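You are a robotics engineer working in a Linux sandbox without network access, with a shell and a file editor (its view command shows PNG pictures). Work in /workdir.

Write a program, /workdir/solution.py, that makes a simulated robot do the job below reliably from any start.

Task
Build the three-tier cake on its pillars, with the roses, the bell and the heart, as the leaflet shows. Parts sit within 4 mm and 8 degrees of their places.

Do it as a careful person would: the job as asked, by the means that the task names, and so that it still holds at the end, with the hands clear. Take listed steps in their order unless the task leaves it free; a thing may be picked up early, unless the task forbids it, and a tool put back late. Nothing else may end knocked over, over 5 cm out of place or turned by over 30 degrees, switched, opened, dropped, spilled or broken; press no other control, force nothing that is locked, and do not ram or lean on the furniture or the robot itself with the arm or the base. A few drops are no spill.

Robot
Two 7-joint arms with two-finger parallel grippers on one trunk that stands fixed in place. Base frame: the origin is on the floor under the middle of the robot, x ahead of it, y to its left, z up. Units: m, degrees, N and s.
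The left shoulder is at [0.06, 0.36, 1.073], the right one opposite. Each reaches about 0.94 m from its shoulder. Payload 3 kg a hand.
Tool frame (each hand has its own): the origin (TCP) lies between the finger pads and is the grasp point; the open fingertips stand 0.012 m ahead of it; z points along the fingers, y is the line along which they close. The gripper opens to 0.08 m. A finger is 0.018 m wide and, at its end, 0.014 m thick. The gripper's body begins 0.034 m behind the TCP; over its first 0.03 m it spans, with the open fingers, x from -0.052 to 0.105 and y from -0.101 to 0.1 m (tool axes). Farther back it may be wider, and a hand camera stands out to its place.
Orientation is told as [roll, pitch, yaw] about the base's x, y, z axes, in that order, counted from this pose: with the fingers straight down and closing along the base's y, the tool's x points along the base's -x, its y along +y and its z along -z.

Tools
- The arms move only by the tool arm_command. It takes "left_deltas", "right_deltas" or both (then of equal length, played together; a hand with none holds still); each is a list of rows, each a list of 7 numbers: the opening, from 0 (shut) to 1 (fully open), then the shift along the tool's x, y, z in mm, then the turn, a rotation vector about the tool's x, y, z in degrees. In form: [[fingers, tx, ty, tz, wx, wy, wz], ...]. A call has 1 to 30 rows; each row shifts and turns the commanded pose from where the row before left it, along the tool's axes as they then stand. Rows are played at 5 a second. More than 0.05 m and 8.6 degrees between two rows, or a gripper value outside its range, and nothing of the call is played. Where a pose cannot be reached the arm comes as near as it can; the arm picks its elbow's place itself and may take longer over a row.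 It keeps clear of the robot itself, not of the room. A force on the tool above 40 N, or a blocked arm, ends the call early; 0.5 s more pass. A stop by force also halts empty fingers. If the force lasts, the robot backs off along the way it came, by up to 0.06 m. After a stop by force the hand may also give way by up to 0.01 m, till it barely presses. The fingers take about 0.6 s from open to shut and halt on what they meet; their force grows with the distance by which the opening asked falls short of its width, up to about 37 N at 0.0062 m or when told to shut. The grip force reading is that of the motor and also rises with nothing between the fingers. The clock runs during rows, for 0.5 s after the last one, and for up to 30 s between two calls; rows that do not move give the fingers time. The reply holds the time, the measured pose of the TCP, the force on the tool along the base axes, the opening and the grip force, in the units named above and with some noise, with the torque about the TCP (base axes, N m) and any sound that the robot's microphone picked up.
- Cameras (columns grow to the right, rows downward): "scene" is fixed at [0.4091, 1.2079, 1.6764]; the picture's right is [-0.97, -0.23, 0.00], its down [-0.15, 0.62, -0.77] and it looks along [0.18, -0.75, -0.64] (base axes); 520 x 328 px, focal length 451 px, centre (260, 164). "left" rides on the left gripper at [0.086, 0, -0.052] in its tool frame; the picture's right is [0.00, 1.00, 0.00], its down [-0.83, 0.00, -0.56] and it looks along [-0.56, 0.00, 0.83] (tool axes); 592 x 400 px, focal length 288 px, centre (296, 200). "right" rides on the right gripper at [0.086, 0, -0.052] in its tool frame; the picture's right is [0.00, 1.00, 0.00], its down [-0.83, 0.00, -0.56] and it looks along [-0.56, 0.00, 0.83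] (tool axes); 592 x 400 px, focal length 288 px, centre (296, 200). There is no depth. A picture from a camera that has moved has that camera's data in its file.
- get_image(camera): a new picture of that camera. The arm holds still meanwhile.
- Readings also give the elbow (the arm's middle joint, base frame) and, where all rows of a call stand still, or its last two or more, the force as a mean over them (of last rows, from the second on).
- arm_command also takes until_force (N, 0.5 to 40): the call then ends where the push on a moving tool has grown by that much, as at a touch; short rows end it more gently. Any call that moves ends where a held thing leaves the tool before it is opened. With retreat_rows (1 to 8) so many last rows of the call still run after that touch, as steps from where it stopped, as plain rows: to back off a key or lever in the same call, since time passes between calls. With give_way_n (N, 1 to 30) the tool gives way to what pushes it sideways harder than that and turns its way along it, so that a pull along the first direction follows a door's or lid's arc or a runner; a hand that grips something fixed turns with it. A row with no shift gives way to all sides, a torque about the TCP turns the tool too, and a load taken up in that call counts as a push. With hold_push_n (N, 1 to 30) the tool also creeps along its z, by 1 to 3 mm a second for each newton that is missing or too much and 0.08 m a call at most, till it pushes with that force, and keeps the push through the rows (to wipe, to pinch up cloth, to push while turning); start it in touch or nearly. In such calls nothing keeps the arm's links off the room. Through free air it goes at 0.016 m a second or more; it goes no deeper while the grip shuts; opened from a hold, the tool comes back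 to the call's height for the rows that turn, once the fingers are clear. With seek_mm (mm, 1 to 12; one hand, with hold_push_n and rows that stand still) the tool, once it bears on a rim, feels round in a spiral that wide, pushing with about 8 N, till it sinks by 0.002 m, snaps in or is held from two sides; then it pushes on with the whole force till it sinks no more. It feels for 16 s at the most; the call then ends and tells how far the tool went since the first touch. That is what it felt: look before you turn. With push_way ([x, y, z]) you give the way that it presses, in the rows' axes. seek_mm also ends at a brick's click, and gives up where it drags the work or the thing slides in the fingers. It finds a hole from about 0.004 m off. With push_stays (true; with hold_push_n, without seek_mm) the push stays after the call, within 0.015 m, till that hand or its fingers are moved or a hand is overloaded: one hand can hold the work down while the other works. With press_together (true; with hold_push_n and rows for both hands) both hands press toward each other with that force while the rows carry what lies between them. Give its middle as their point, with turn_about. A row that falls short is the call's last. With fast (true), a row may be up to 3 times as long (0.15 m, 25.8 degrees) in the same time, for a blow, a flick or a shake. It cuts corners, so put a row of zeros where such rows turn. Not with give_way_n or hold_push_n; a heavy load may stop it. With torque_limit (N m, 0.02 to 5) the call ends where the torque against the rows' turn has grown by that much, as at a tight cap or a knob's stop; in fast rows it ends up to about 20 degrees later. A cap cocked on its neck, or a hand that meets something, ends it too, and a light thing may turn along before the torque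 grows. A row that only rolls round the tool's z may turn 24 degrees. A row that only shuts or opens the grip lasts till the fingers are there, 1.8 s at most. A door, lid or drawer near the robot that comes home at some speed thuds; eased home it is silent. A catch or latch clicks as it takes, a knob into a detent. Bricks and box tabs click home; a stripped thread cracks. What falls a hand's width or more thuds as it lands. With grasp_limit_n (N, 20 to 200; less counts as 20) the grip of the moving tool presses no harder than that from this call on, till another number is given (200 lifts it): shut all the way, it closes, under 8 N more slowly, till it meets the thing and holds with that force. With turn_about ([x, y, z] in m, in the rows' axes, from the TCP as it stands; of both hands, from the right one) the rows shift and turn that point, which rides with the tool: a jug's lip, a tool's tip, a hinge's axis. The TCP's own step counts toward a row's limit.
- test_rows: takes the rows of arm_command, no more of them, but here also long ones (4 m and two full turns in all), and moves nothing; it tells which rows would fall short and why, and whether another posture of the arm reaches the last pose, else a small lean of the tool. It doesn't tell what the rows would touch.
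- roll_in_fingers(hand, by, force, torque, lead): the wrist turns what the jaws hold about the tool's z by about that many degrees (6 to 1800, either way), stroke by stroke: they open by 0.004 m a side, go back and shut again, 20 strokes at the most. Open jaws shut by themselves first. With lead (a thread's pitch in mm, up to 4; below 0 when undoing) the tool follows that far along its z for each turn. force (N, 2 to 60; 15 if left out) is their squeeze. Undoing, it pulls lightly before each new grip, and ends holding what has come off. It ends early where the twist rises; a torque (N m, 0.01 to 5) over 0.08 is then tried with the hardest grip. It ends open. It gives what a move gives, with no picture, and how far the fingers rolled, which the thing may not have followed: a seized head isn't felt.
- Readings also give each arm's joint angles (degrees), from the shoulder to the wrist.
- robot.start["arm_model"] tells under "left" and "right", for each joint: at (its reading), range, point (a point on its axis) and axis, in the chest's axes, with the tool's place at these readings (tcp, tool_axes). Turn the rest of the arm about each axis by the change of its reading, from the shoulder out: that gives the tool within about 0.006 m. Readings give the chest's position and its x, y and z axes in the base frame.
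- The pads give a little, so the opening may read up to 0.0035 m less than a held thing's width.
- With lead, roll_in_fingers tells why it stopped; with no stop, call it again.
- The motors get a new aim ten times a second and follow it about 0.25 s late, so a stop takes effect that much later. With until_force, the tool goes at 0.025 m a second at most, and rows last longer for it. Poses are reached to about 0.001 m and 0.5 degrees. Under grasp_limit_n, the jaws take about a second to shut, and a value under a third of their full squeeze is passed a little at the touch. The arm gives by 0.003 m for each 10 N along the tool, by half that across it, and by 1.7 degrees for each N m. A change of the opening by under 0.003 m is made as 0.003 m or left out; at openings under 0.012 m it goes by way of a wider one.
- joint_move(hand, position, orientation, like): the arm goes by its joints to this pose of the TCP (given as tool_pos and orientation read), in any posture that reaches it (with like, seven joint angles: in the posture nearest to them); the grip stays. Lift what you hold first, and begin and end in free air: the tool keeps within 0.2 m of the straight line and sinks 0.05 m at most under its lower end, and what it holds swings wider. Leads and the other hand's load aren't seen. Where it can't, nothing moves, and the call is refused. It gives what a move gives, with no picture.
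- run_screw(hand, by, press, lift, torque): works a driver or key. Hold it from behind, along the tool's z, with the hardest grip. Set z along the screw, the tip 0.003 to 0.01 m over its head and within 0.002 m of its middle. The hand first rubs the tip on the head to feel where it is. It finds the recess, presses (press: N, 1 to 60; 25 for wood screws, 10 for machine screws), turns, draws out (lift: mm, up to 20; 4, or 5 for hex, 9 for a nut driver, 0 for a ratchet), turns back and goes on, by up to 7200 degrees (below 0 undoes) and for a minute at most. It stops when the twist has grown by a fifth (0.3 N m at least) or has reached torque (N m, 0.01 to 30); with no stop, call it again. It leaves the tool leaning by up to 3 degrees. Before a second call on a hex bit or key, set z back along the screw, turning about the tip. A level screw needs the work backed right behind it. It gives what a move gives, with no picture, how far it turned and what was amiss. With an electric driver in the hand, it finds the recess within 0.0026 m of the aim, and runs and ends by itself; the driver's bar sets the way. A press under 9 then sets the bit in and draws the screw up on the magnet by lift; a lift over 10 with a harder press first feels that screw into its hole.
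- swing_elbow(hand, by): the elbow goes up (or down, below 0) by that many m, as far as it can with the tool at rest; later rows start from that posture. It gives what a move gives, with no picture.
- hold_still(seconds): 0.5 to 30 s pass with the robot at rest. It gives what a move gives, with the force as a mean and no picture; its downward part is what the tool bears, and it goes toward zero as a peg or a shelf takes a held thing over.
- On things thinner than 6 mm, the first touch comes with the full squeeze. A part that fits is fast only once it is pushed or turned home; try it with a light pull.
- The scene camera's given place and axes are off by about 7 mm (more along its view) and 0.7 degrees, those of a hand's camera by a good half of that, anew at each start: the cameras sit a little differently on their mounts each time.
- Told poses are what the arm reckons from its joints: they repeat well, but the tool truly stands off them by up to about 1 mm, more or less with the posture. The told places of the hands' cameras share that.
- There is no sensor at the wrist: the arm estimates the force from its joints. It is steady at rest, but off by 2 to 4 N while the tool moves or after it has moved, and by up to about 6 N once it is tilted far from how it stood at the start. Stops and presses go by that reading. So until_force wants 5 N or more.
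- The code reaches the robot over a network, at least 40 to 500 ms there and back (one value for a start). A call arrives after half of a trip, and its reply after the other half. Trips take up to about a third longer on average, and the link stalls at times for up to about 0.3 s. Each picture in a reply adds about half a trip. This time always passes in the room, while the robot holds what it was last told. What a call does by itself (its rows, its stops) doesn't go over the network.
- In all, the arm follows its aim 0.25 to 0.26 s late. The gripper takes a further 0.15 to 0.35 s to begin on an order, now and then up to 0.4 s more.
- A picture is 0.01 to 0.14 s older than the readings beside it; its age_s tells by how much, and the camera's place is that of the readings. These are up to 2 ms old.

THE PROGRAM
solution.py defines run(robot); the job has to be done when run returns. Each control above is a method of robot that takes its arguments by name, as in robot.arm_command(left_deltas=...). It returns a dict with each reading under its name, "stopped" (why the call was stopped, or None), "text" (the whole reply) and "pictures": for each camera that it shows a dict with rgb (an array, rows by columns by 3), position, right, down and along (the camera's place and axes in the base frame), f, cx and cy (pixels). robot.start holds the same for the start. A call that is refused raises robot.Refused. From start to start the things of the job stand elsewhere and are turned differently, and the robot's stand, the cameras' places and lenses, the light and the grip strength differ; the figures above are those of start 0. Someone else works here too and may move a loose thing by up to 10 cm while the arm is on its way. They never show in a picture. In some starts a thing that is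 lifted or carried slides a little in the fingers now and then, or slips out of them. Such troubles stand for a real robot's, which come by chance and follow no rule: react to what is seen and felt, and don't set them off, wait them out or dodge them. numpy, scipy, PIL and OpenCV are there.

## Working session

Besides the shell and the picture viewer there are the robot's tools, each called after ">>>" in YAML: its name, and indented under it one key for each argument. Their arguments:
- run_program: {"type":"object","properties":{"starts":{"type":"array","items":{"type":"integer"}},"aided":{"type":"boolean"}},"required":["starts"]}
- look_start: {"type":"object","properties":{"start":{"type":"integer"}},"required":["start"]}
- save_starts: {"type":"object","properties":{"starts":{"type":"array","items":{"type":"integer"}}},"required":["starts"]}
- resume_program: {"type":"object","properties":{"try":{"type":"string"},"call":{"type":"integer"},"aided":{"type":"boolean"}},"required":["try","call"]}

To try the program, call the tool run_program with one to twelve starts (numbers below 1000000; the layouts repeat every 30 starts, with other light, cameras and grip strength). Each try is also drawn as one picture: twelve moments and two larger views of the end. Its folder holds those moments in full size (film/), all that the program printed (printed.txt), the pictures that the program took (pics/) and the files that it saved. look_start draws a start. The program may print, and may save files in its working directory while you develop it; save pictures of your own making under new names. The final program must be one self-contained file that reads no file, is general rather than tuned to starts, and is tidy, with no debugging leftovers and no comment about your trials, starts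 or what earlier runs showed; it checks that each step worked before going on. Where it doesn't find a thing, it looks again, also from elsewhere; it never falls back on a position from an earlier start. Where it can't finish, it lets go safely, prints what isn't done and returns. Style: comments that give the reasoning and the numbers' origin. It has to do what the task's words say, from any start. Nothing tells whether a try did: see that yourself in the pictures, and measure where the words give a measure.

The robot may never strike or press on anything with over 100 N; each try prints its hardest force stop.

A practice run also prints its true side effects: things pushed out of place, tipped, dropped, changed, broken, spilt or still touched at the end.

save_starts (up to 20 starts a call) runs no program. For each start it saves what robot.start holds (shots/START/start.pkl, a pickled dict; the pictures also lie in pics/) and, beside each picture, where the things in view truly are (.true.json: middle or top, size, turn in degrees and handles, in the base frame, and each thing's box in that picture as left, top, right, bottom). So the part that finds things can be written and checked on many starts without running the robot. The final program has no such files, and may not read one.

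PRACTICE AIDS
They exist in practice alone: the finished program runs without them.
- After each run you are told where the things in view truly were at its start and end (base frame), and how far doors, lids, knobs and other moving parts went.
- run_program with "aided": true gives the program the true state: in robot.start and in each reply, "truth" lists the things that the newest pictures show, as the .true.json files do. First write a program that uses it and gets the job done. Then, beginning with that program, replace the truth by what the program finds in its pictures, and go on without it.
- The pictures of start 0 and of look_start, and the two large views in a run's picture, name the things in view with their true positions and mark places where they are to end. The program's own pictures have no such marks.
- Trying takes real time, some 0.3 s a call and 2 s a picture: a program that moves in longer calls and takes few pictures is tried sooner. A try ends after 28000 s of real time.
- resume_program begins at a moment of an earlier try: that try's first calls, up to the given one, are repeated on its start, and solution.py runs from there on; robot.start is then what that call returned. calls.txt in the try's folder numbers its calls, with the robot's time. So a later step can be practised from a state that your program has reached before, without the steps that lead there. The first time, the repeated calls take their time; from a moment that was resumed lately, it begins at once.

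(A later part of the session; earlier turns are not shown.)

View /workdir/runs/050_start84/film.png

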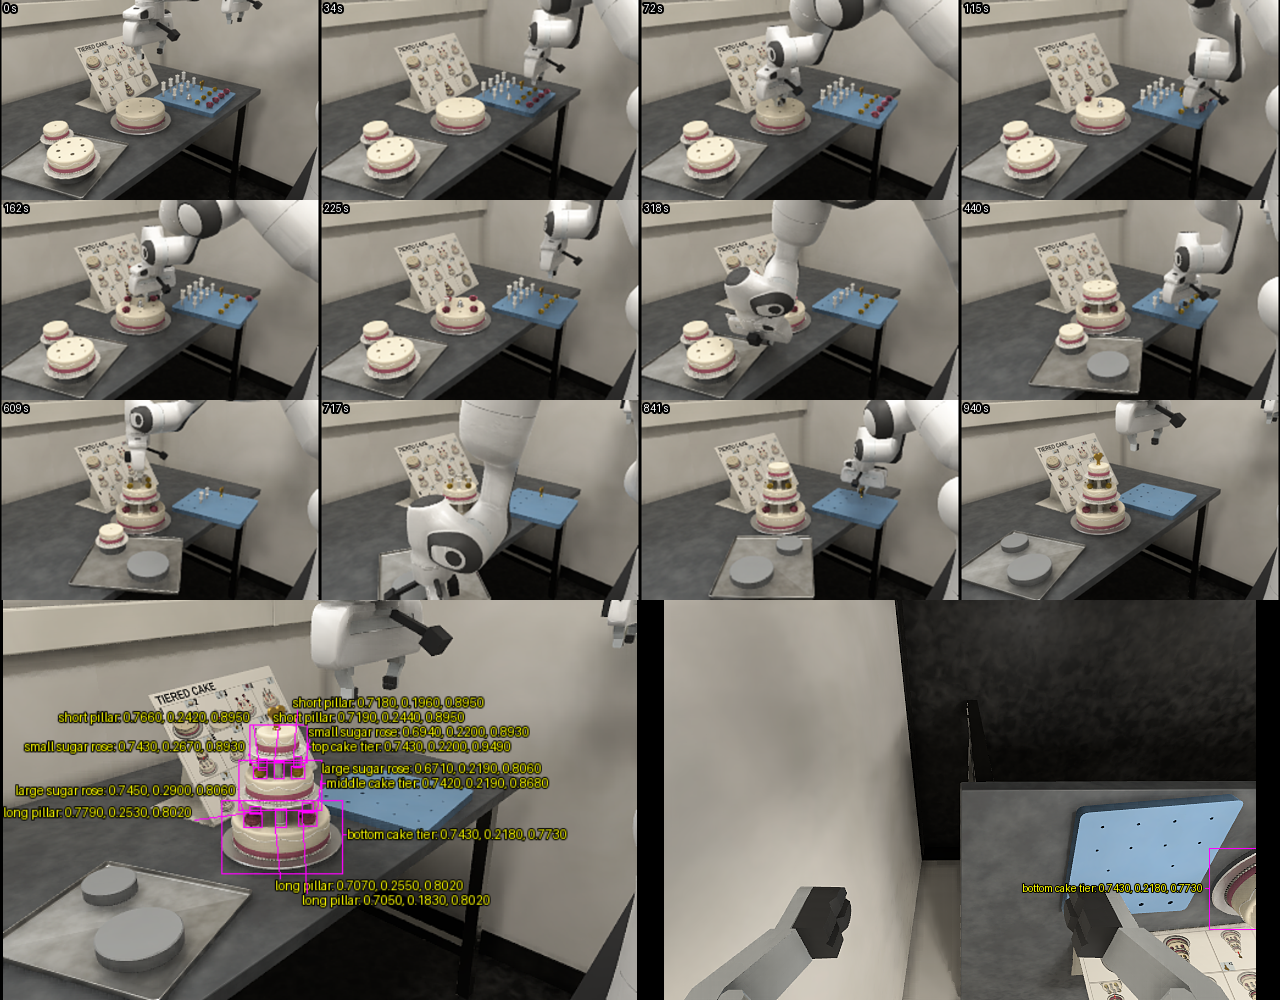

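```bash
cd /workdir && ls && diff -r src src_050 && echo same && grep -n "def put_foam_back" -A70 src/d_job.py && grep -n "def slide" -A40 src/c_move.py
```

```text
an.py
build.py
cl0.npy
core.py
e.py
e1.py
e2.py
e3.py
e4.py
e47.py
e48.py
e49.py
e50.py
e51.py
ed.py
ev.py
exp1.py
exp2.py
exp3.py
exp4.py
fall.py
foams.pkl
geo.py
kin.py
lay.pkl
lib0.py
main.py
mont.py
pics
pm.py
q.py
runs
shots
side.py
solution.py
src
src_033
src_038
src_043
src_046
src_050
start0
stub.py
t1.py
t10.py
t11.py
t12.py
t13.py
t14.py
t15.py
t16.py
t17.py
t2.py
t20.py
t21.py
t22.py
t23.py
t24.py
t25.py
t26.py
t27.py
t28.py
t29.py
t3.py
t30.py
t31.py
t32.py
t33.py
t4.py
t40.py
t41.pkl
t41.py
t42.py
t43.py
t44.py
t45.py
t46.py
t5.py
t50.py
t51.py
t52.py
t53.py
t54.py
t55.py
t56.py
t57.py
t58.py
t59.py
t6.py
t60.py
t61.py
t62.py
t63.py
t64.py
t7.py
t8.py
t9.py
tip.npy
tip.py
v
same
168:    def put_foam_back(self):
169-        """Pushes the foam home with both open fingers, which hold its turn."""
170-        left, home = self.left, self.foam_home
171-        left.opening = FULL_OPENING
172-        self.park()
173-        for tries_left in (4, 3, 2, 1, 0):
174-            self.locate_foam()
175-            start = self.foam
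176-            if flat(start.at - home.at) < 0.043 and abs(start.yaw - home.yaw) < 20:
177-                return
178-            if not tries_left:
179-                raise Trouble('the foam is not back in its place')
180-            way = plan_foam_push(start, home)
181-            # The line of the push should pass between the fingers and through the foam's middle.
182-            ahead, aside, _ = start.local(way[-1].at)
183-            behind = (-FOAM_HALF[0] - 0.009, np.clip(-FOAM_HALF[0] * aside / ahead, -0.04, 0.04), -0.001)
184-            self.travel(start(*behind) - 0.012 * heading(start.yaw) + 0.03 * UP, upright(start.yaw))
185-            if left.feel((left.at - 0.03 * UP, left.axes), 0.005):
186-                left.slide([(place(*behind), upright(place.yaw)) for place in way], 0.005)
187-                left.shift(-0.01 * heading(way[-1].yaw))
188-                self.foam = way[-1]
189-
190-    # ---- the small parts ----
191-
192-    def grasp(self, part, slot, turn, lean):
193-        """Grips the part in the foam, unless that has been moved; says whether the fingers hold it."""
194-        left = self.left
195-        point, axes = self.foam(*slot, part.grip - FOAM_DEPTH), upright(self.foam.yaw + turn, lean)
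196-        left.opening = part.width + 0.018
197-        height = self.foam.at[2] + LONG_PILLAR.top - FOAM_DEPTH + 0.035
198-        left.move((at_height(left.at, height), axes), (at_height(point, height), axes))
199-        marks = foam_marks(self.look(), self.foam(*slot), 0.12)
200-        return not have_moved(marks, self.foam.points(SLOTS)) and self.shut_on(part, point, axes)
201-
202-    def shut_on(self, part, point, axes):
203-        """Comes down on a part that stands and shuts the fingers; says whether they hold it."""
204-        left = self.left
205-        left.move((point + UP * (part.top - part.grip + 0.02), axes))
206-        if not left.feel((point, axes), 0.005):
207-            return False
208-        if not left.is_at((point, axes), 0.0008):
209-            left.move((point, axes))
210-        left.pinch(part.width)
211-        return self.holds(part)
212-
213-    def holds(self, part):
214-        return abs(self.left.width - part.width) < 0.004
215-
216-    def let_go(self, part):
217-        """Opens just enough to clear the part, but not its neighbours, and rises off it."""
218-        self.left.grip(part.width + 0.008)
219-        self.hanging = 0.012
220-        self.left.shift(UP * (part.top - part.grip + 0.03), step=0.015)
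221-
222-    def take(self, part, slot, turn, lean):
223-        """Lifts the part out of the foam. Returns where its tip is in the tool's frame."""
224-        left, misses = self.left, 0
225-        for _ in range(8):
226-            self.locate_foam()
227-            if self.grasp(part, slot, turn, lean):
228-                self.hanging = part.grip + 0.015
229-                left.play(left.rows([(left.at + UP * (FOAM_DEPTH + HOVER), left.axes)], 0.008))
230-                # However the part leans, its tip has risen straight out of the hole. Measuring that
231-                # hole as the one in the cake will be measured cancels the camera's errors.
232-                view = self.look()
233-                holes = find_holes(view, self.foam(*slot), 0.01)
234-                tip = at_height(holes[0] if len(holes) else self.foam(*slot), left.at[2] - part.grip)
235-                off = find_tip(view, tip, part.hole, 0.002)
236-                slid = -off[2]
237-                if self.holds(part) and slid < 0.004:
238-                    return left.axes.T @ (tip + off - left.at)
58:    def slide(self, poses, step):
59-        """Moves with a thing that slides on the table. If that catches, goes on from where it is."""
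60-        for _ in range(3):
61-            if not self.play(self.rows(poses, step)):
62-                break
63-            poses = poses[np.argmin([np.linalg.norm(pose[0] - self.at) for pose in poses]):]
64-
65-    def shift(self, offset, step=0.04):
66-        self.move((self.at + offset, self.axes), step=step)
67-
68-    def settle(self, pose):
69-        """Poses are only reached to about 1 mm; a second try takes out most of what is left."""
70-        self.move(pose)
71-        if not self.is_at(pose, 0.0008):
72-            self.move(pose)
73-
74-    def feel(self, pose, step, force=6):
75-        """Moves to the pose unless something is in the way; says whether it got there.
76-
77-        The force is only estimated from the joints, so a stop counts once it comes again on the spot.
78-        """
79-        for _ in range(4):
80-            before = self.at
81-            if not self.play(self.rows([pose], step), until_force=force):
82-                return self.is_at(pose)
83-            if np.linalg.norm(self.at - before) < 0.0015 or np.linalg.norm(self.force) > 1.5 * force:
84-                break
85-        return self.is_at(pose, 0.002)
86-
87-    def grip(self, opening, **options):
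88-        self.opening = min(opening, FULL_OPENING)
89-        self.play([[self.opening / FULL_OPENING, 0, 0, 0, 0, 0, 0]], **options)
90-
91-    def pinch(self, width):
92-        """Shuts on a thing with the gentlest grip there is. Under 6 mm the first touch would come
93-        with the full squeeze, so there the jaws are brought up in steps first."""
94-        if width < 0.01:
95-            self.play([[opening / FULL_OPENING, 0, 0, 0, 0, 0, 0] for opening in width + np.array(
96-                [0.01, 0.0055, 0.0055, 0.0015, 0.0015, 0.0015])], grasp_limit_n=20)
97-        self.grip(0, grasp_limit_n=20)
98-
```

```bash
cd /workdir && cat src/a_base.py src/c_move.py
```

```text
"""Builds the three-tier pillar cake in the order of the leaflet.

The left hand sets all small parts and its camera does all measuring. A tier is too soft to be
squeezed, so both hands carry it on their open fingers. The foam with the parts and the tray with
the tiers stand partly out of reach: they are drawn nearer first and put back at the end. A part
that slips out of the fingers is looked for, taken up, turned upright with the right hand's help
and stood in the foam again.

Lengths are in m and angles in degrees. The sizes are those of the kit's parts; where the things
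stand is found in the pictures.
"""
from collections import namedtuple
from contextlib import suppress
from itertools import combinations, product

import cv2
import numpy as np
from scipy.ndimage import map_coordinates
from scipy.optimize import least_squares
from scipy.spatial.transform import Rotation

UP = np.array([0.0, 0.0, 1.0])

# ---- The robot, from its description ----
FINGERS_DOWN = np.diag([-1.0, 1.0, -1.0])    # the tool's axes at orientation [0, 0, 0]
FULL_OPENING = 0.08
SHOULDER = {'left': np.array([0.06, 0.36]), 'right': np.array([0.06, -0.36])}
UPRIGHT_REACH = 0.775                        # from a shoulder with the fingers down, 25 mm to spare
LEANING_REACH = 0.86                         # with the fingers leaning outward by 18 degrees
WRIST = 0.21                                 # behind the TCP
# A hand's body as boxes, each from and to in the tool's x, y and z: the palm, the block on its back,
# the camera with its stalk, and the wrist.
HAND_BOXES = [((-0.021, 0.021), (-0.101, 0.101), (-0.06, -0.034)), ((-0.052, -0.02), (-0.02, 0.02), (-0.08, -0.038)),
              ((0.02, 0.105), (-0.02, 0.02), (-0.075, -0.04)), ((-0.045, 0.045), (-0.045, 0.045), (-0.2, -0.11))]
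LEFT_PARK = np.array([0.48, 0.3, 1.1])
RIGHT_PARK = np.array([0.35, -0.45, 1.1])    # out of the left hand's way
RIGHT_READY = np.array([0.4, -0.1, 1.05])    # in free air before the table
HANDOVER = np.array([0.52, -0.03, 1.05])     # in free air, where both arms reach with ease
OVERHANG_MARGIN = 0.06                       # a slab's middle stays this far behind the table's edge

# ---- The kit ----
SMALL, LARGE, PINK, YELLOW = range(4)        # marks in a picture: 6 mm hole, 11 mm hole, roses


def hole_pattern(pillar, rose, colour, middle):
    """Rows of (x, y, mark) on a tier's top: the holes, far ones first, and the roses in them."""
    holes = [(x * pillar, y * pillar, LARGE) for x in (1, -1) for y in (1, -1)]
    holes += [(x * rose, y * rose, SMALL) for x, y in ((1, 0), (0, 1), (0, -1), (-1, 0))]
    return np.array(holes + [(*hole[:2], colour) for hole in holes[4:]] + [(0, 0, SMALL)] * middle)


BOTTOM_HOLES = hole_pattern(0.036, 0.072, PINK, True)
MIDDLE_HOLES = hole_pattern(0.0235, 0.0475, YELLOW, False)
TOP_HOLES = np.array([(0, 0, SMALL)])
BOTTOM_HEIGHT = 0.0665                       # from the table to the icing on top
BOTTOM_RADIUS = 0.097
BOARD_HEIGHT = 0.006
BOARD_RADIUS = 0.12                          # the board under the bottom tier

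# An upper tier: its height from feet to top, its plate's radius, where it stands on the tray, how
# far its feet stand over the tier below, and the room between its plate and the roses down there.
# Then, for the left and the right hand: their pitch and how far their pads go in under the rim at
# the riser, which stops the fingertips, and their pitch while carrying.
Tier = namedtuple('Tier', 'name height plate on_tray storey room pitch inside carrying')
MIDDLE = Tier('middle tier', 0.0525, 0.078, (-0.0532, 0.0408), 0.0352, 0.0208, (40, 40), (0.005, 0.005), 40)
TOP = Tier('top tier', 0.0485, 0.053, (0.0815, -0.0595), 0.0305, 0.0195, (41, 47), (0.003, 0.004), 26)
FEET = 0.007                                 # sockets under a plate, which take the pillars' pegs
PLATE = 0.003                                # its thickness
LEDGE = 0.016                                # by which it is wider than its cake
PEG = 0.0062
RISER = 0.028                                # a tier's feet over the table while it is on the tray
TRAY_HALF = np.array([0.1496, 0.1345])
TRAY_RIM = 0.012

FOAM_HALF = np.array([0.15, 0.12])
FOAM_HEIGHT = 0.02
FOAM_DEPTH = 0.016                           # of a stem in the foam
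COLUMNS = (0.093, 0.031, -0.031, -0.093)

# A small part: its places in the foam, the hole that it takes, its width in the fingers, and,
# measured up from its tip, where it is gripped, where its top is and how deep it goes into a tier.
Part = namedtuple('Part', 'name slots hole width grip top depth')
LARGE_ROSE = Part('large rose', [(-0.116, y) for y in COLUMNS], SMALL, 0.030, 0.035, 0.043, 0.0225)
SMALL_ROSE = Part('small rose', [(-0.0587, y) for y in COLUMNS], SMALL, 0.022, 0.034, 0.040, 0.022)
BELL = Part('bell', [(-0.0007, 0.062)], SMALL, 0.0213, 0.0415, 0.049, 0.0225)
HEART = Part('heart', [(-0.0007, -0.062)], SMALL, 0.006, 0.054, 0.073, 0.022)
SHORT_PILLAR = Part('short pillar', [(0.0572, y) for y in COLUMNS], LARGE, 0.017, 0.058, 0.072, 0.036)
LONG_PILLAR = Part('long pillar', [(0.1173, y) for y in COLUMNS], LARGE, 0.020, 0.074, 0.091, 0.0505)
PARTS = (LARGE_ROSE, SMALL_ROSE, BELL, HEART, SHORT_PILLAR, LONG_PILLAR)
SLOTS = np.array([(*slot, part.hole) for part in PARTS for slot in part.slots])
# Each slot shows either as a hole or, in the roses' rows, as a rose.
FOAM_MARKS = np.vstack([SLOTS, [(*slot, PINK) for slot in LARGE_ROSE.slots],
                        [(*slot, YELLOW) for slot in SMALL_ROSE.slots]])
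ROSE_MIDDLE = {PINK: 0.0335, YELLOW: 0.031}  # the middle of a rose's head over its tip
# Half the outline of a stem's pointed end, as (height, radius), for each size of hole.
TIP_OUTLINE = {SMALL: [(-0.0005, 0.0006), (0.0023, 0.0025), (0.009, 0.0025)],
               LARGE: [(-0.0025, 0.001), (0.0035, 0.0048), (0.013, 0.005)]}
# Half a whole part's outline, likewise: three places on the stem and three on the head. A part that
# lies is taken up by the middle of its head.
THIN = [(0.005, 0.0025), (0.011, 0.0025), (0.017, 0.0025)]
OUTLINE = {
    LARGE_ROSE.name: np.array(THIN + [(0.029, 0.0125), (0.034, 0.015), (0.039, 0.015)]),
    SMALL_ROSE.name: np.array(THIN + [(0.028, 0.0095), (0.032, 0.011), (0.036, 0.011)]),
    BELL.name: np.array(THIN + [(0.0245, 0.013), (0.031, 0.0105), (0.038, 0.009)]),
    HEART.name: np.array(THIN + [(0.05, 0.014), (0.058, 0.019), (0.064, 0.0198)]),
    SHORT_PILLAR.name: np.array([(0.007, 0.005), (0.018, 0.005), (0.029, 0.005),
                                 (0.039, 0.0083), (0.051, 0.008), (0.063, 0.0083)]),
    LONG_PILLAR.name: np.array([(0.007, 0.005), (0.025, 0.005), (0.043, 0.005),
                                (0.054, 0.0098), (0.068, 0.0095), (0.082, 0.0098)])}
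COLOUR = {LARGE_ROSE.name: PINK, SMALL_ROSE.name: YELLOW, HEART.name: YELLOW}
STEM_GRIP = 0.015                            # the right TCP from a head; its fingertips reach 13 mm further
HOVER = 0.035                                # a tip this high hides no hole, even if it has slid down


class Trouble(Exception):
    """A step did not work."""


class Slipped(Trouble):
    """A part has left the fingers."""


# ---------------------------------------------------------------- geometry

def spin(axis, angle):
    return Rotation.from_euler(axis, angle, degrees=True).as_matrix()


def heading(angle):
    return spin('z', angle)[:, 0]


def upright(yaw, lean=0.0):
    """Tool axes with the fingers down, leaning forward (away from the camera) by `lean`."""
    return spin('z', yaw) @ FINGERS_DOWN @ spin('y', -lean)


def slanted(towards, pitch):
    """Tool axes with the camera on top and the fingers pointing `pitch` below level."""
    return upright(towards + 180, pitch - 90)


def wrapped(angle, period=360.0):
    return (angle + period / 2) % period - period / 2


def yaw_of(axes):
    """A hand's turn about the vertical, within the wrist's range of about -210 to 150."""
    return wrapped(np.degrees(np.arctan2(-axes[0, 1], axes[1, 1])) + 30) - 30


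def flat(vector):
    """A vector's level length."""
    return float(np.hypot(vector[0], vector[1]))


def unit(vectors):
    return vectors / (np.linalg.norm(vectors, axis=-1, keepdims=True) + 1e-12)


def frame(first, second):
    """Axes whose x is `first` and whose y leans toward `second`."""
    third = unit(np.cross(first, second))
    return np.array([first, np.cross(third, first), third]).T


def at_height(point, z):
    return np.array([point[0], point[1], z])


class Place:
    """A level frame; calling it turns an offset in that frame into a point in the base frame."""

    def __init__(self, at, yaw):
        self.at, self.yaw = np.array(at, float), float(yaw)

    def __call__(self, x=0.0, y=0.0, z=0.0):
        return self.at + spin('z', self.yaw) @ [x, y, z]

    def points(self, offsets):
        return self.at + np.asarray(offsets)[:, :2] @ spin('z', self.yaw)[:, :2].T

    def local(self, point):
        return (point - self.at) @ spin('z', self.yaw)

    def raised(self, by):
        return Place(self.at + by * UP, self.yaw)

    def towards(self, other, share):
        return Place(self.at + share * (other.at - self.at), self.yaw + share * (other.yaw - self.yaw))

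    def gap(self, half, points):
        """The level distance from a rectangle of these half sizes, lying here, to the points."""
        return np.linalg.norm(np.maximum(np.abs(self.local(points)[..., :2]) - half, 0), axis=-1)


# Something that stands in the way: the middle of its top, and a rectangle widened by a radius.
Block = namedtuple('Block', 'top half radius')


def relief(blocks, points, margin=0.0):
    """The height of the highest block that is under each point, or within `margin` of that."""
    return np.max([top.at[2] * (top.gap(half, points) <= radius + margin) for top, half, radius in blocks], 0)


# ---------------------------------------------------------------- moving

class Hand:
    """One arm. A pose is (point, axes); every move is reckoned from the measured pose, so that
    the same move made again takes out what the joints' friction left over."""

    def __init__(self, robot, name):
        self.robot, self.name = robot, name
        self.opening = FULL_OPENING
        self.read(robot.start)
        self.first_posture = self.joints

    def read(self, reply):
        self.at = np.array(reply[f'{self.name}_tool_pos'])
        self.axes = Rotation.from_euler('xyz', reply[f'{self.name}_orientation'], degrees=True) \
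            .as_matrix() @ FINGERS_DOWN
        self.joints = reply[f'{self.name}_joint angles']
        self.width = reply[f'{self.name}_width']
        self.force = np.array(reply[f'{self.name}_force'])

    def rows(self, poses, step, turn=8.0, start=None):
        """Rows through the poses, each at most `step` long and turning by at most `turn`."""
        (at, axes), rows = start or (self.at, self.axes), []
        for point, goal in poses:
            rotation = Rotation.from_matrix(axes.T @ goal).as_rotvec(degrees=True)
            count = int(np.ceil(max(np.linalg.norm(point - at) / step, np.linalg.norm(rotation) / turn, 1)))
            for _ in range(count):
                shift = axes.T @ (point - at) * 1000 / count
                rows.append([float(v) for v in (self.opening / FULL_OPENING, *shift, *rotation / count)])
                axes = axes @ Rotation.from_rotvec(rotation / count, degrees=True).as_matrix()
            at = point
        return rows

    def play(self, rows, **options):
        """Returns why the rows were stopped, or None."""
        for first in range(0, len(rows), 30):
            reply = self.robot.arm_command(**{f'{self.name}_deltas': rows[first:first + 30]}, **options)
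            self.read(reply)
            if reply['stopped']:
                return reply['stopped']
        return None

    def is_at(self, pose, slack=0.006):
        turn = Rotation.from_matrix(self.axes.T @ pose[1]).magnitude()
        return np.linalg.norm(self.at - pose[0]) < slack and turn < np.radians(4)

    def is_empty(self):
        """Whether the fingers have shut on nothing; the thinnest stem reads 4 mm."""
        return self.width < 0.002

    def move(self, *poses, step=0.04):
        stopped = self.play(self.rows(poses, step))
        if stopped and self.opening == 0 and 'left the tool' in stopped:
            raise Slipped(f'the {self.name} hand has lost its part')
        if stopped or not self.is_at(poses[-1]):
            raise Trouble(f'the {self.name} hand did not get to {poses[-1][0].round(3)} ({stopped})')

    def slide(self, poses, step):
        """Moves with a thing that slides on the table. If that catches, goes on from where it is."""
        for _ in range(3):
            if not self.play(self.rows(poses, step)):
                break
            poses = poses[np.argmin([np.linalg.norm(pose[0] - self.at) for pose in poses]):]

    def shift(self, offset, step=0.04):
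        self.move((self.at + offset, self.axes), step=step)

    def settle(self, pose):
        """Poses are only reached to about 1 mm; a second try takes out most of what is left."""
        self.move(pose)
        if not self.is_at(pose, 0.0008):
            self.move(pose)

    def feel(self, pose, step, force=6):
        """Moves to the pose unless something is in the way; says whether it got there.

        The force is only estimated from the joints, so a stop counts once it comes again on the spot.
        """
        for _ in range(4):
            before = self.at
            if not self.play(self.rows([pose], step), until_force=force):
                return self.is_at(pose)
            if np.linalg.norm(self.at - before) < 0.0015 or np.linalg.norm(self.force) > 1.5 * force:
                break
        return self.is_at(pose, 0.002)

    def grip(self, opening, **options):
        self.opening = min(opening, FULL_OPENING)
        self.play([[self.opening / FULL_OPENING, 0, 0, 0, 0, 0, 0]], **options)

    def pinch(self, width):
        """Shuts on a thing with the gentlest grip there is. Under 6 mm the first touch would come
        with the full squeeze, so there the jaws are brought up in steps first."""
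        if width < 0.01:
            self.play([[opening / FULL_OPENING, 0, 0, 0, 0, 0, 0] for opening in width + np.array(
                [0.01, 0.0055, 0.0055, 0.0015, 0.0015, 0.0015])], grasp_limit_n=20)
        self.grip(0, grasp_limit_n=20)

    def swing(self, pose, posture):
        """Goes to the pose by the joints, into the posture nearest to the one given."""
        orientation = Rotation.from_matrix(pose[1] @ FINGERS_DOWN).as_euler('xyz', degrees=True)
        for _ in range(3):
            with suppress(self.robot.Refused):
                self.read(self.robot.joint_move(hand=self.name, position=pose[0].tolist(),
                                                orientation=orientation.tolist(), like=list(posture)))
            if self.is_at(pose):
                return
            self.shift([-0.03, 0, 0.03])    # there may be a way from elsewhere
        raise Trouble(f'the {self.name} arm did not swing to {pose[0].round(3)}')


def reach(points):
    return np.linalg.norm(points[..., :2] - SHOULDER['left'], axis=-1)


def within_reach(point):
    """The point, drawn in to where the left hand can still point straight down."""
    return at_height(SHOULDER['left'] + (point[:2] - SHOULDER['left']) * min(1, UPRIGHT_REACH / reach(point)),
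                     point[2])


def lean_for(*points):
    """The lean that draws the wrist in far enough to reach the points."""
    return float(np.clip(np.degrees((max(map(reach, points)) - UPRIGHT_REACH) / WRIST), 0, 18))


# How the hands hold a tier: the place of its feet; for each hand its pitch, how far its pads are in
# under the rim and how much higher it is; and how far both are drawn back along their fingers.
Hold = namedtuple('Hold', 'at yaw pitch inside rise back')


class Cradle:
    """The open fingers of both hands under a tier's plate.

    The fingers must slant, or the hands would strike the tray. A plate whose rim lies on such
    slopes creeps off them, so they go in further, until its flat underside lies on the back corners
    of the four pads. That level stretch is 7.5 mm long. The rows follow on from the poses last asked
    for, since each correction would jog the tier.
    """
    CORNER = np.array([0.009, 0, -0.0065])    # of a pad, 18.5 mm long, in the tool's frame
    SNUG = 0.0055

    def __init__(self, hands, tier, turns, hold):
        self.hands, self.tier, self.turns, self.hold = hands, tier, turns, hold
        self.aims = self.poses(hold)

    def feet(self):
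        return Place(self.hold.at, self.hold.yaw)

    def low_pitch(self):
        """The hands' pitch just over the riser: a little flatter, which parts their cameras."""
        return np.maximum(self.tier.carrying, np.subtract(self.tier.pitch, 8))

    def depth(self):
        """How far the fingertips reach below the plate."""
        return -(spin('y', self.tier.carrying) @ [0.012 - self.CORNER[2], 0, -0.018])[2]

    def poses(self, hold):
        rim = np.sqrt(self.tier.plate ** 2 - (FULL_OPENING / 2) ** 2)
        poses = []
        for turn, pitch, inside, rise in zip(self.turns, hold.pitch, hold.inside, hold.rise):
            axes = slanted(hold.yaw + turn, pitch)
            corner = hold.at + (FEET + rise) * UP - (rim - inside) * heading(hold.yaw + turn)
            poses.append((corner - axes @ self.CORNER - hold.back * axes[:, 2], axes))
        return poses

    def play(self, steps):
        """Plays one row for each pair of poses. A tier that is set down ends a call early."""
        for _ in range(4):
            left, right = (hand.rows([pair[i] for pair in steps], 1, 180, self.aims[i])
                           for i, hand in enumerate(self.hands))
            reply = self.hands[0].robot.arm_command(left_deltas=left, right_deltas=right)
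            for hand in self.hands:
                hand.read(reply)
            self.aims = [(hand.at, hand.axes) for hand in self.hands] if reply['stopped'] else steps[-1]
            if not reply['stopped'] or max(np.linalg.norm(hand.force) for hand in self.hands) > 20:
                break
            steps = steps[np.argmin([np.linalg.norm(pair[0][0] - self.aims[0][0]) for pair in steps]):]
        if not all(hand.is_at(pose) for hand, pose in zip(self.hands, steps[-1])):
            raise Trouble(f'the hands did not follow with the {self.tier.name} ({reply["stopped"]})')

    def go(self, step, **changes):
        """Changes the hold. Each call gathers and loses speed softly; its longest row is `step`."""
        start, goal = self.hold, self.hold._replace(**changes)
        length = max(np.linalg.norm(there[0] - here[0] - 0.2 * share * (there[1] - here[1])[:, 2])
                     for there, here in zip(self.poses(goal), self.poses(start)) for share in (0, 1))
        count = int(np.pi / 2 * length / step) + 2    # the way of the fingers, or of the wrists
        calls = -(-count // 30)
        for call in range(calls):
            shares = (call + (1 - np.cos(np.linspace(0, np.pi, -(-count // calls) + 1)[1:])) / 2) / calls
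            self.play([self.poses(Hold(*(a + share * np.subtract(b, a) for a, b in zip(start, goal))))
                       for share in shares])
        self.hold = goal


def hand_points(opening):
    """Points at most 8 mm apart all through a hand, in its frame. The fingers flare toward the palm."""
    boxes = list(HAND_BOXES)
    for way in (1, -1):
        for thickness, span in ((0.014, (-0.008, 0.012)), (0.02, (-0.02, -0.008)), (0.026, (-0.034, -0.02))):
            boxes.append(((-0.009, 0.009), (way * opening / 2, way * (opening / 2 + thickness)), span))
    grids = [np.meshgrid(*(np.linspace(*span, int(np.ptp(span) / 0.008) + 2) for span in box)) for box in boxes]
    return np.vstack([np.stack(grid, -1).reshape(-1, 3) for grid in grids])


def can_hand_over(stem):
    """Whether the other hand gets at a stem that points this way in the tool's frame. It must stand
    out between the fingers, and not too far back toward the block or, on its side, the camera."""
    return abs(stem[1]) < 0.3 and (-0.25 if stem[0] > 0 else -0.5) < stem[2] < 0.7


def clear_poses(point, offset, bearing, opening, blocks):
    """Poses of the left hand, turned and leaning in many ways, that bring the spot `offset` of its frame
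    over the point. Each is raised till it is 1.5 mm clear of the blocks, and comes with that rise."""
    hand = hand_points(opening)
    for yaw, lean in product(wrapped(bearing + np.arange(0, 360, 15)), range(-50, 41, 10)):
        axes = upright(yaw, lean)
        at = point - axes @ offset
        if yaw < 120 and reach(at - WRIST * axes[:, 2]) < UPRIGHT_REACH:
            body = at + hand @ axes.T
            rise = max(0, np.max(relief(blocks, body, 0.004) + 0.0015 - body[:, 2]))
            yield at + rise * UP, axes, rise


# How a lying part is taken up: the hand's pose, the part's width there, and whether the other hand
# can take it over from that grip.
Pick = namedtuple('Pick', 'at axes width handy')


def plan_pick(part, fallen, blocks, missed):
    """The best way to take up a lying part, by its head or else by its stem, that is unlike the picks
    that have missed it; or None. Of a part that is seen only faintly, just the head's place is sure."""
    heights, radii = OUTLINE[part.name].T
    bearing, plain = np.degrees(np.arctan2(fallen.stem[1], fallen.stem[0])), fallen.score > PLAIN
    best = (np.inf, None)
    for by_head, height, width in ((True, heights[4], 2 * radii.max()), (False, heights[0], 2 * radii[0])):
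        point = fallen.head + (heights[4] - height) * fallen.stem
        for at, axes, rise in clear_poses(point, [0, 0, 0.002], bearing, width + 0.012, blocks):
            stem = axes.T @ fallen.stem
            handy = by_head and plain and can_hand_over(stem)
            # The pads end 10 mm past the point. The more crosswise the stem lies in the hand, the
            # nearer to level it can be laid down.
            grips = rise < 0.0085 and (abs(stem[1]) < 0.75 if plain else by_head)
            tried = any(flat(pick.at - at) < 0.015 and np.linalg.norm(pick.axes - axes) < 0.6 for pick in missed)
            cost = 3 * (not handy) + 0.5 * (not by_head) + 3 * abs(stem[1]) + 3 * stem[2] ** 2 \
                + axes[2, 0] ** 2 + 100 * rise
            if grips and not tried and cost < best[0]:
                best = (cost, Pick(at, axes, width, handy))
    return best[1]


def plan_foam_drag(foam, cake, edge):
    """Which front rose to draw the foam by, and where to, so that the farthest pillar is nearest.

    A slab that is drawn by one point trails like a cart, with its axle about 0.14 m behind.
    """
    def plane(point):
        return complex(point[0], point[1])

    shifts = (np.arange(-0.25, 0.05, 0.004)[:, None] + 1j * np.arange(-0.1, 0.2, 0.004)).ravel()
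    room = min(0.015, foam.gap(FOAM_HALF, cake) - BOARD_RADIUS - 0.001)
    best = (np.inf, None, None)
    for slot in LARGE_ROSE.slots:
        start, arm = plane(foam(*slot)), -plane(slot) / abs(plane(slot))
        axle, allowed = start + 0.14 * arm * np.exp(1j * np.radians(foam.yaw)), True
        for share in np.linspace(0.05, 1, 20):
            grip = start + share * shifts
            axle = grip + 0.14 * (axle - grip) / abs(axle - grip)
            turn = (axle - grip) / 0.14 / arm
            centre = grip - turn * plane(slot)
            board = (plane(cake) - centre) / turn
            gap = np.hypot(*np.maximum(abs(np.array([board.real, board.imag])) - FOAM_HALF[:, None], 0))
            allowed &= (gap - BOARD_RADIUS > room) & (centre.real > edge + OVERHANG_MARGIN)
        far = abs(centre + turn * plane(LONG_PILLAR.slots[-1]) - plane(SHOULDER['left']))
        # The less it has to turn, the less the guess about the axle matters, and the less it goes
        # aside, the easier it is pushed back.
        effort = 0.1 * abs(np.angle(turn) - np.radians(foam.yaw)) + 0.05 * abs(shifts) + 0.3 * abs(shifts.imag)
        cost = np.where(allowed, np.maximum(far, LEANING_REACH - 0.025) + effort, np.inf)
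        if cost.min() < best[0]:
            best = (cost.min(), slot, shifts[cost.argmin()])
    if best[1] is None:
        raise Trouble('there is no room to draw the foam nearer')
    return best[1], np.array([best[2].real, best[2].imag, 0])


def plan_foam_push(start, home):
    """Places for the foam on its way home. It will go only about 15 degrees aside from the way it
    points, so it is steered like a cart. The leaflet stands close behind its old place, so its far
    corners stop short of that."""
    ahead, aside, _ = home.local(start.at) * -1
    bearing = np.degrees(np.arctan2(aside, max(ahead, 0.01)))
    steer = np.clip(bearing - np.clip(bearing, -15, 15), -20, 20)
    goal = Place(home(-0.008 - FOAM_HALF[1] * abs(np.sin(np.radians(steer / 2)))), home.yaw + steer / 2)
    way = [start.towards(goal, share) for share in np.linspace(0, 1, 13)]
    bend = 1.5 * (home.yaw + steer - (start.yaw + goal.yaw) / 2) * (steer != 0)
    return [Place(place.at, place.yaw + bend * np.sin(np.pi * i / 12)) for i, place in enumerate(way)]


def clear_of_cake(tray, cake, room=0.01):
    """The tray's place, shifted to the left until there is that much room to the cake's board."""
    while tray.gap(TRAY_HALF, cake) < BOARD_RADIUS + room:
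        tray = Place(tray.at + [0, 0.001, 0], tray.yaw)
    return tray
```

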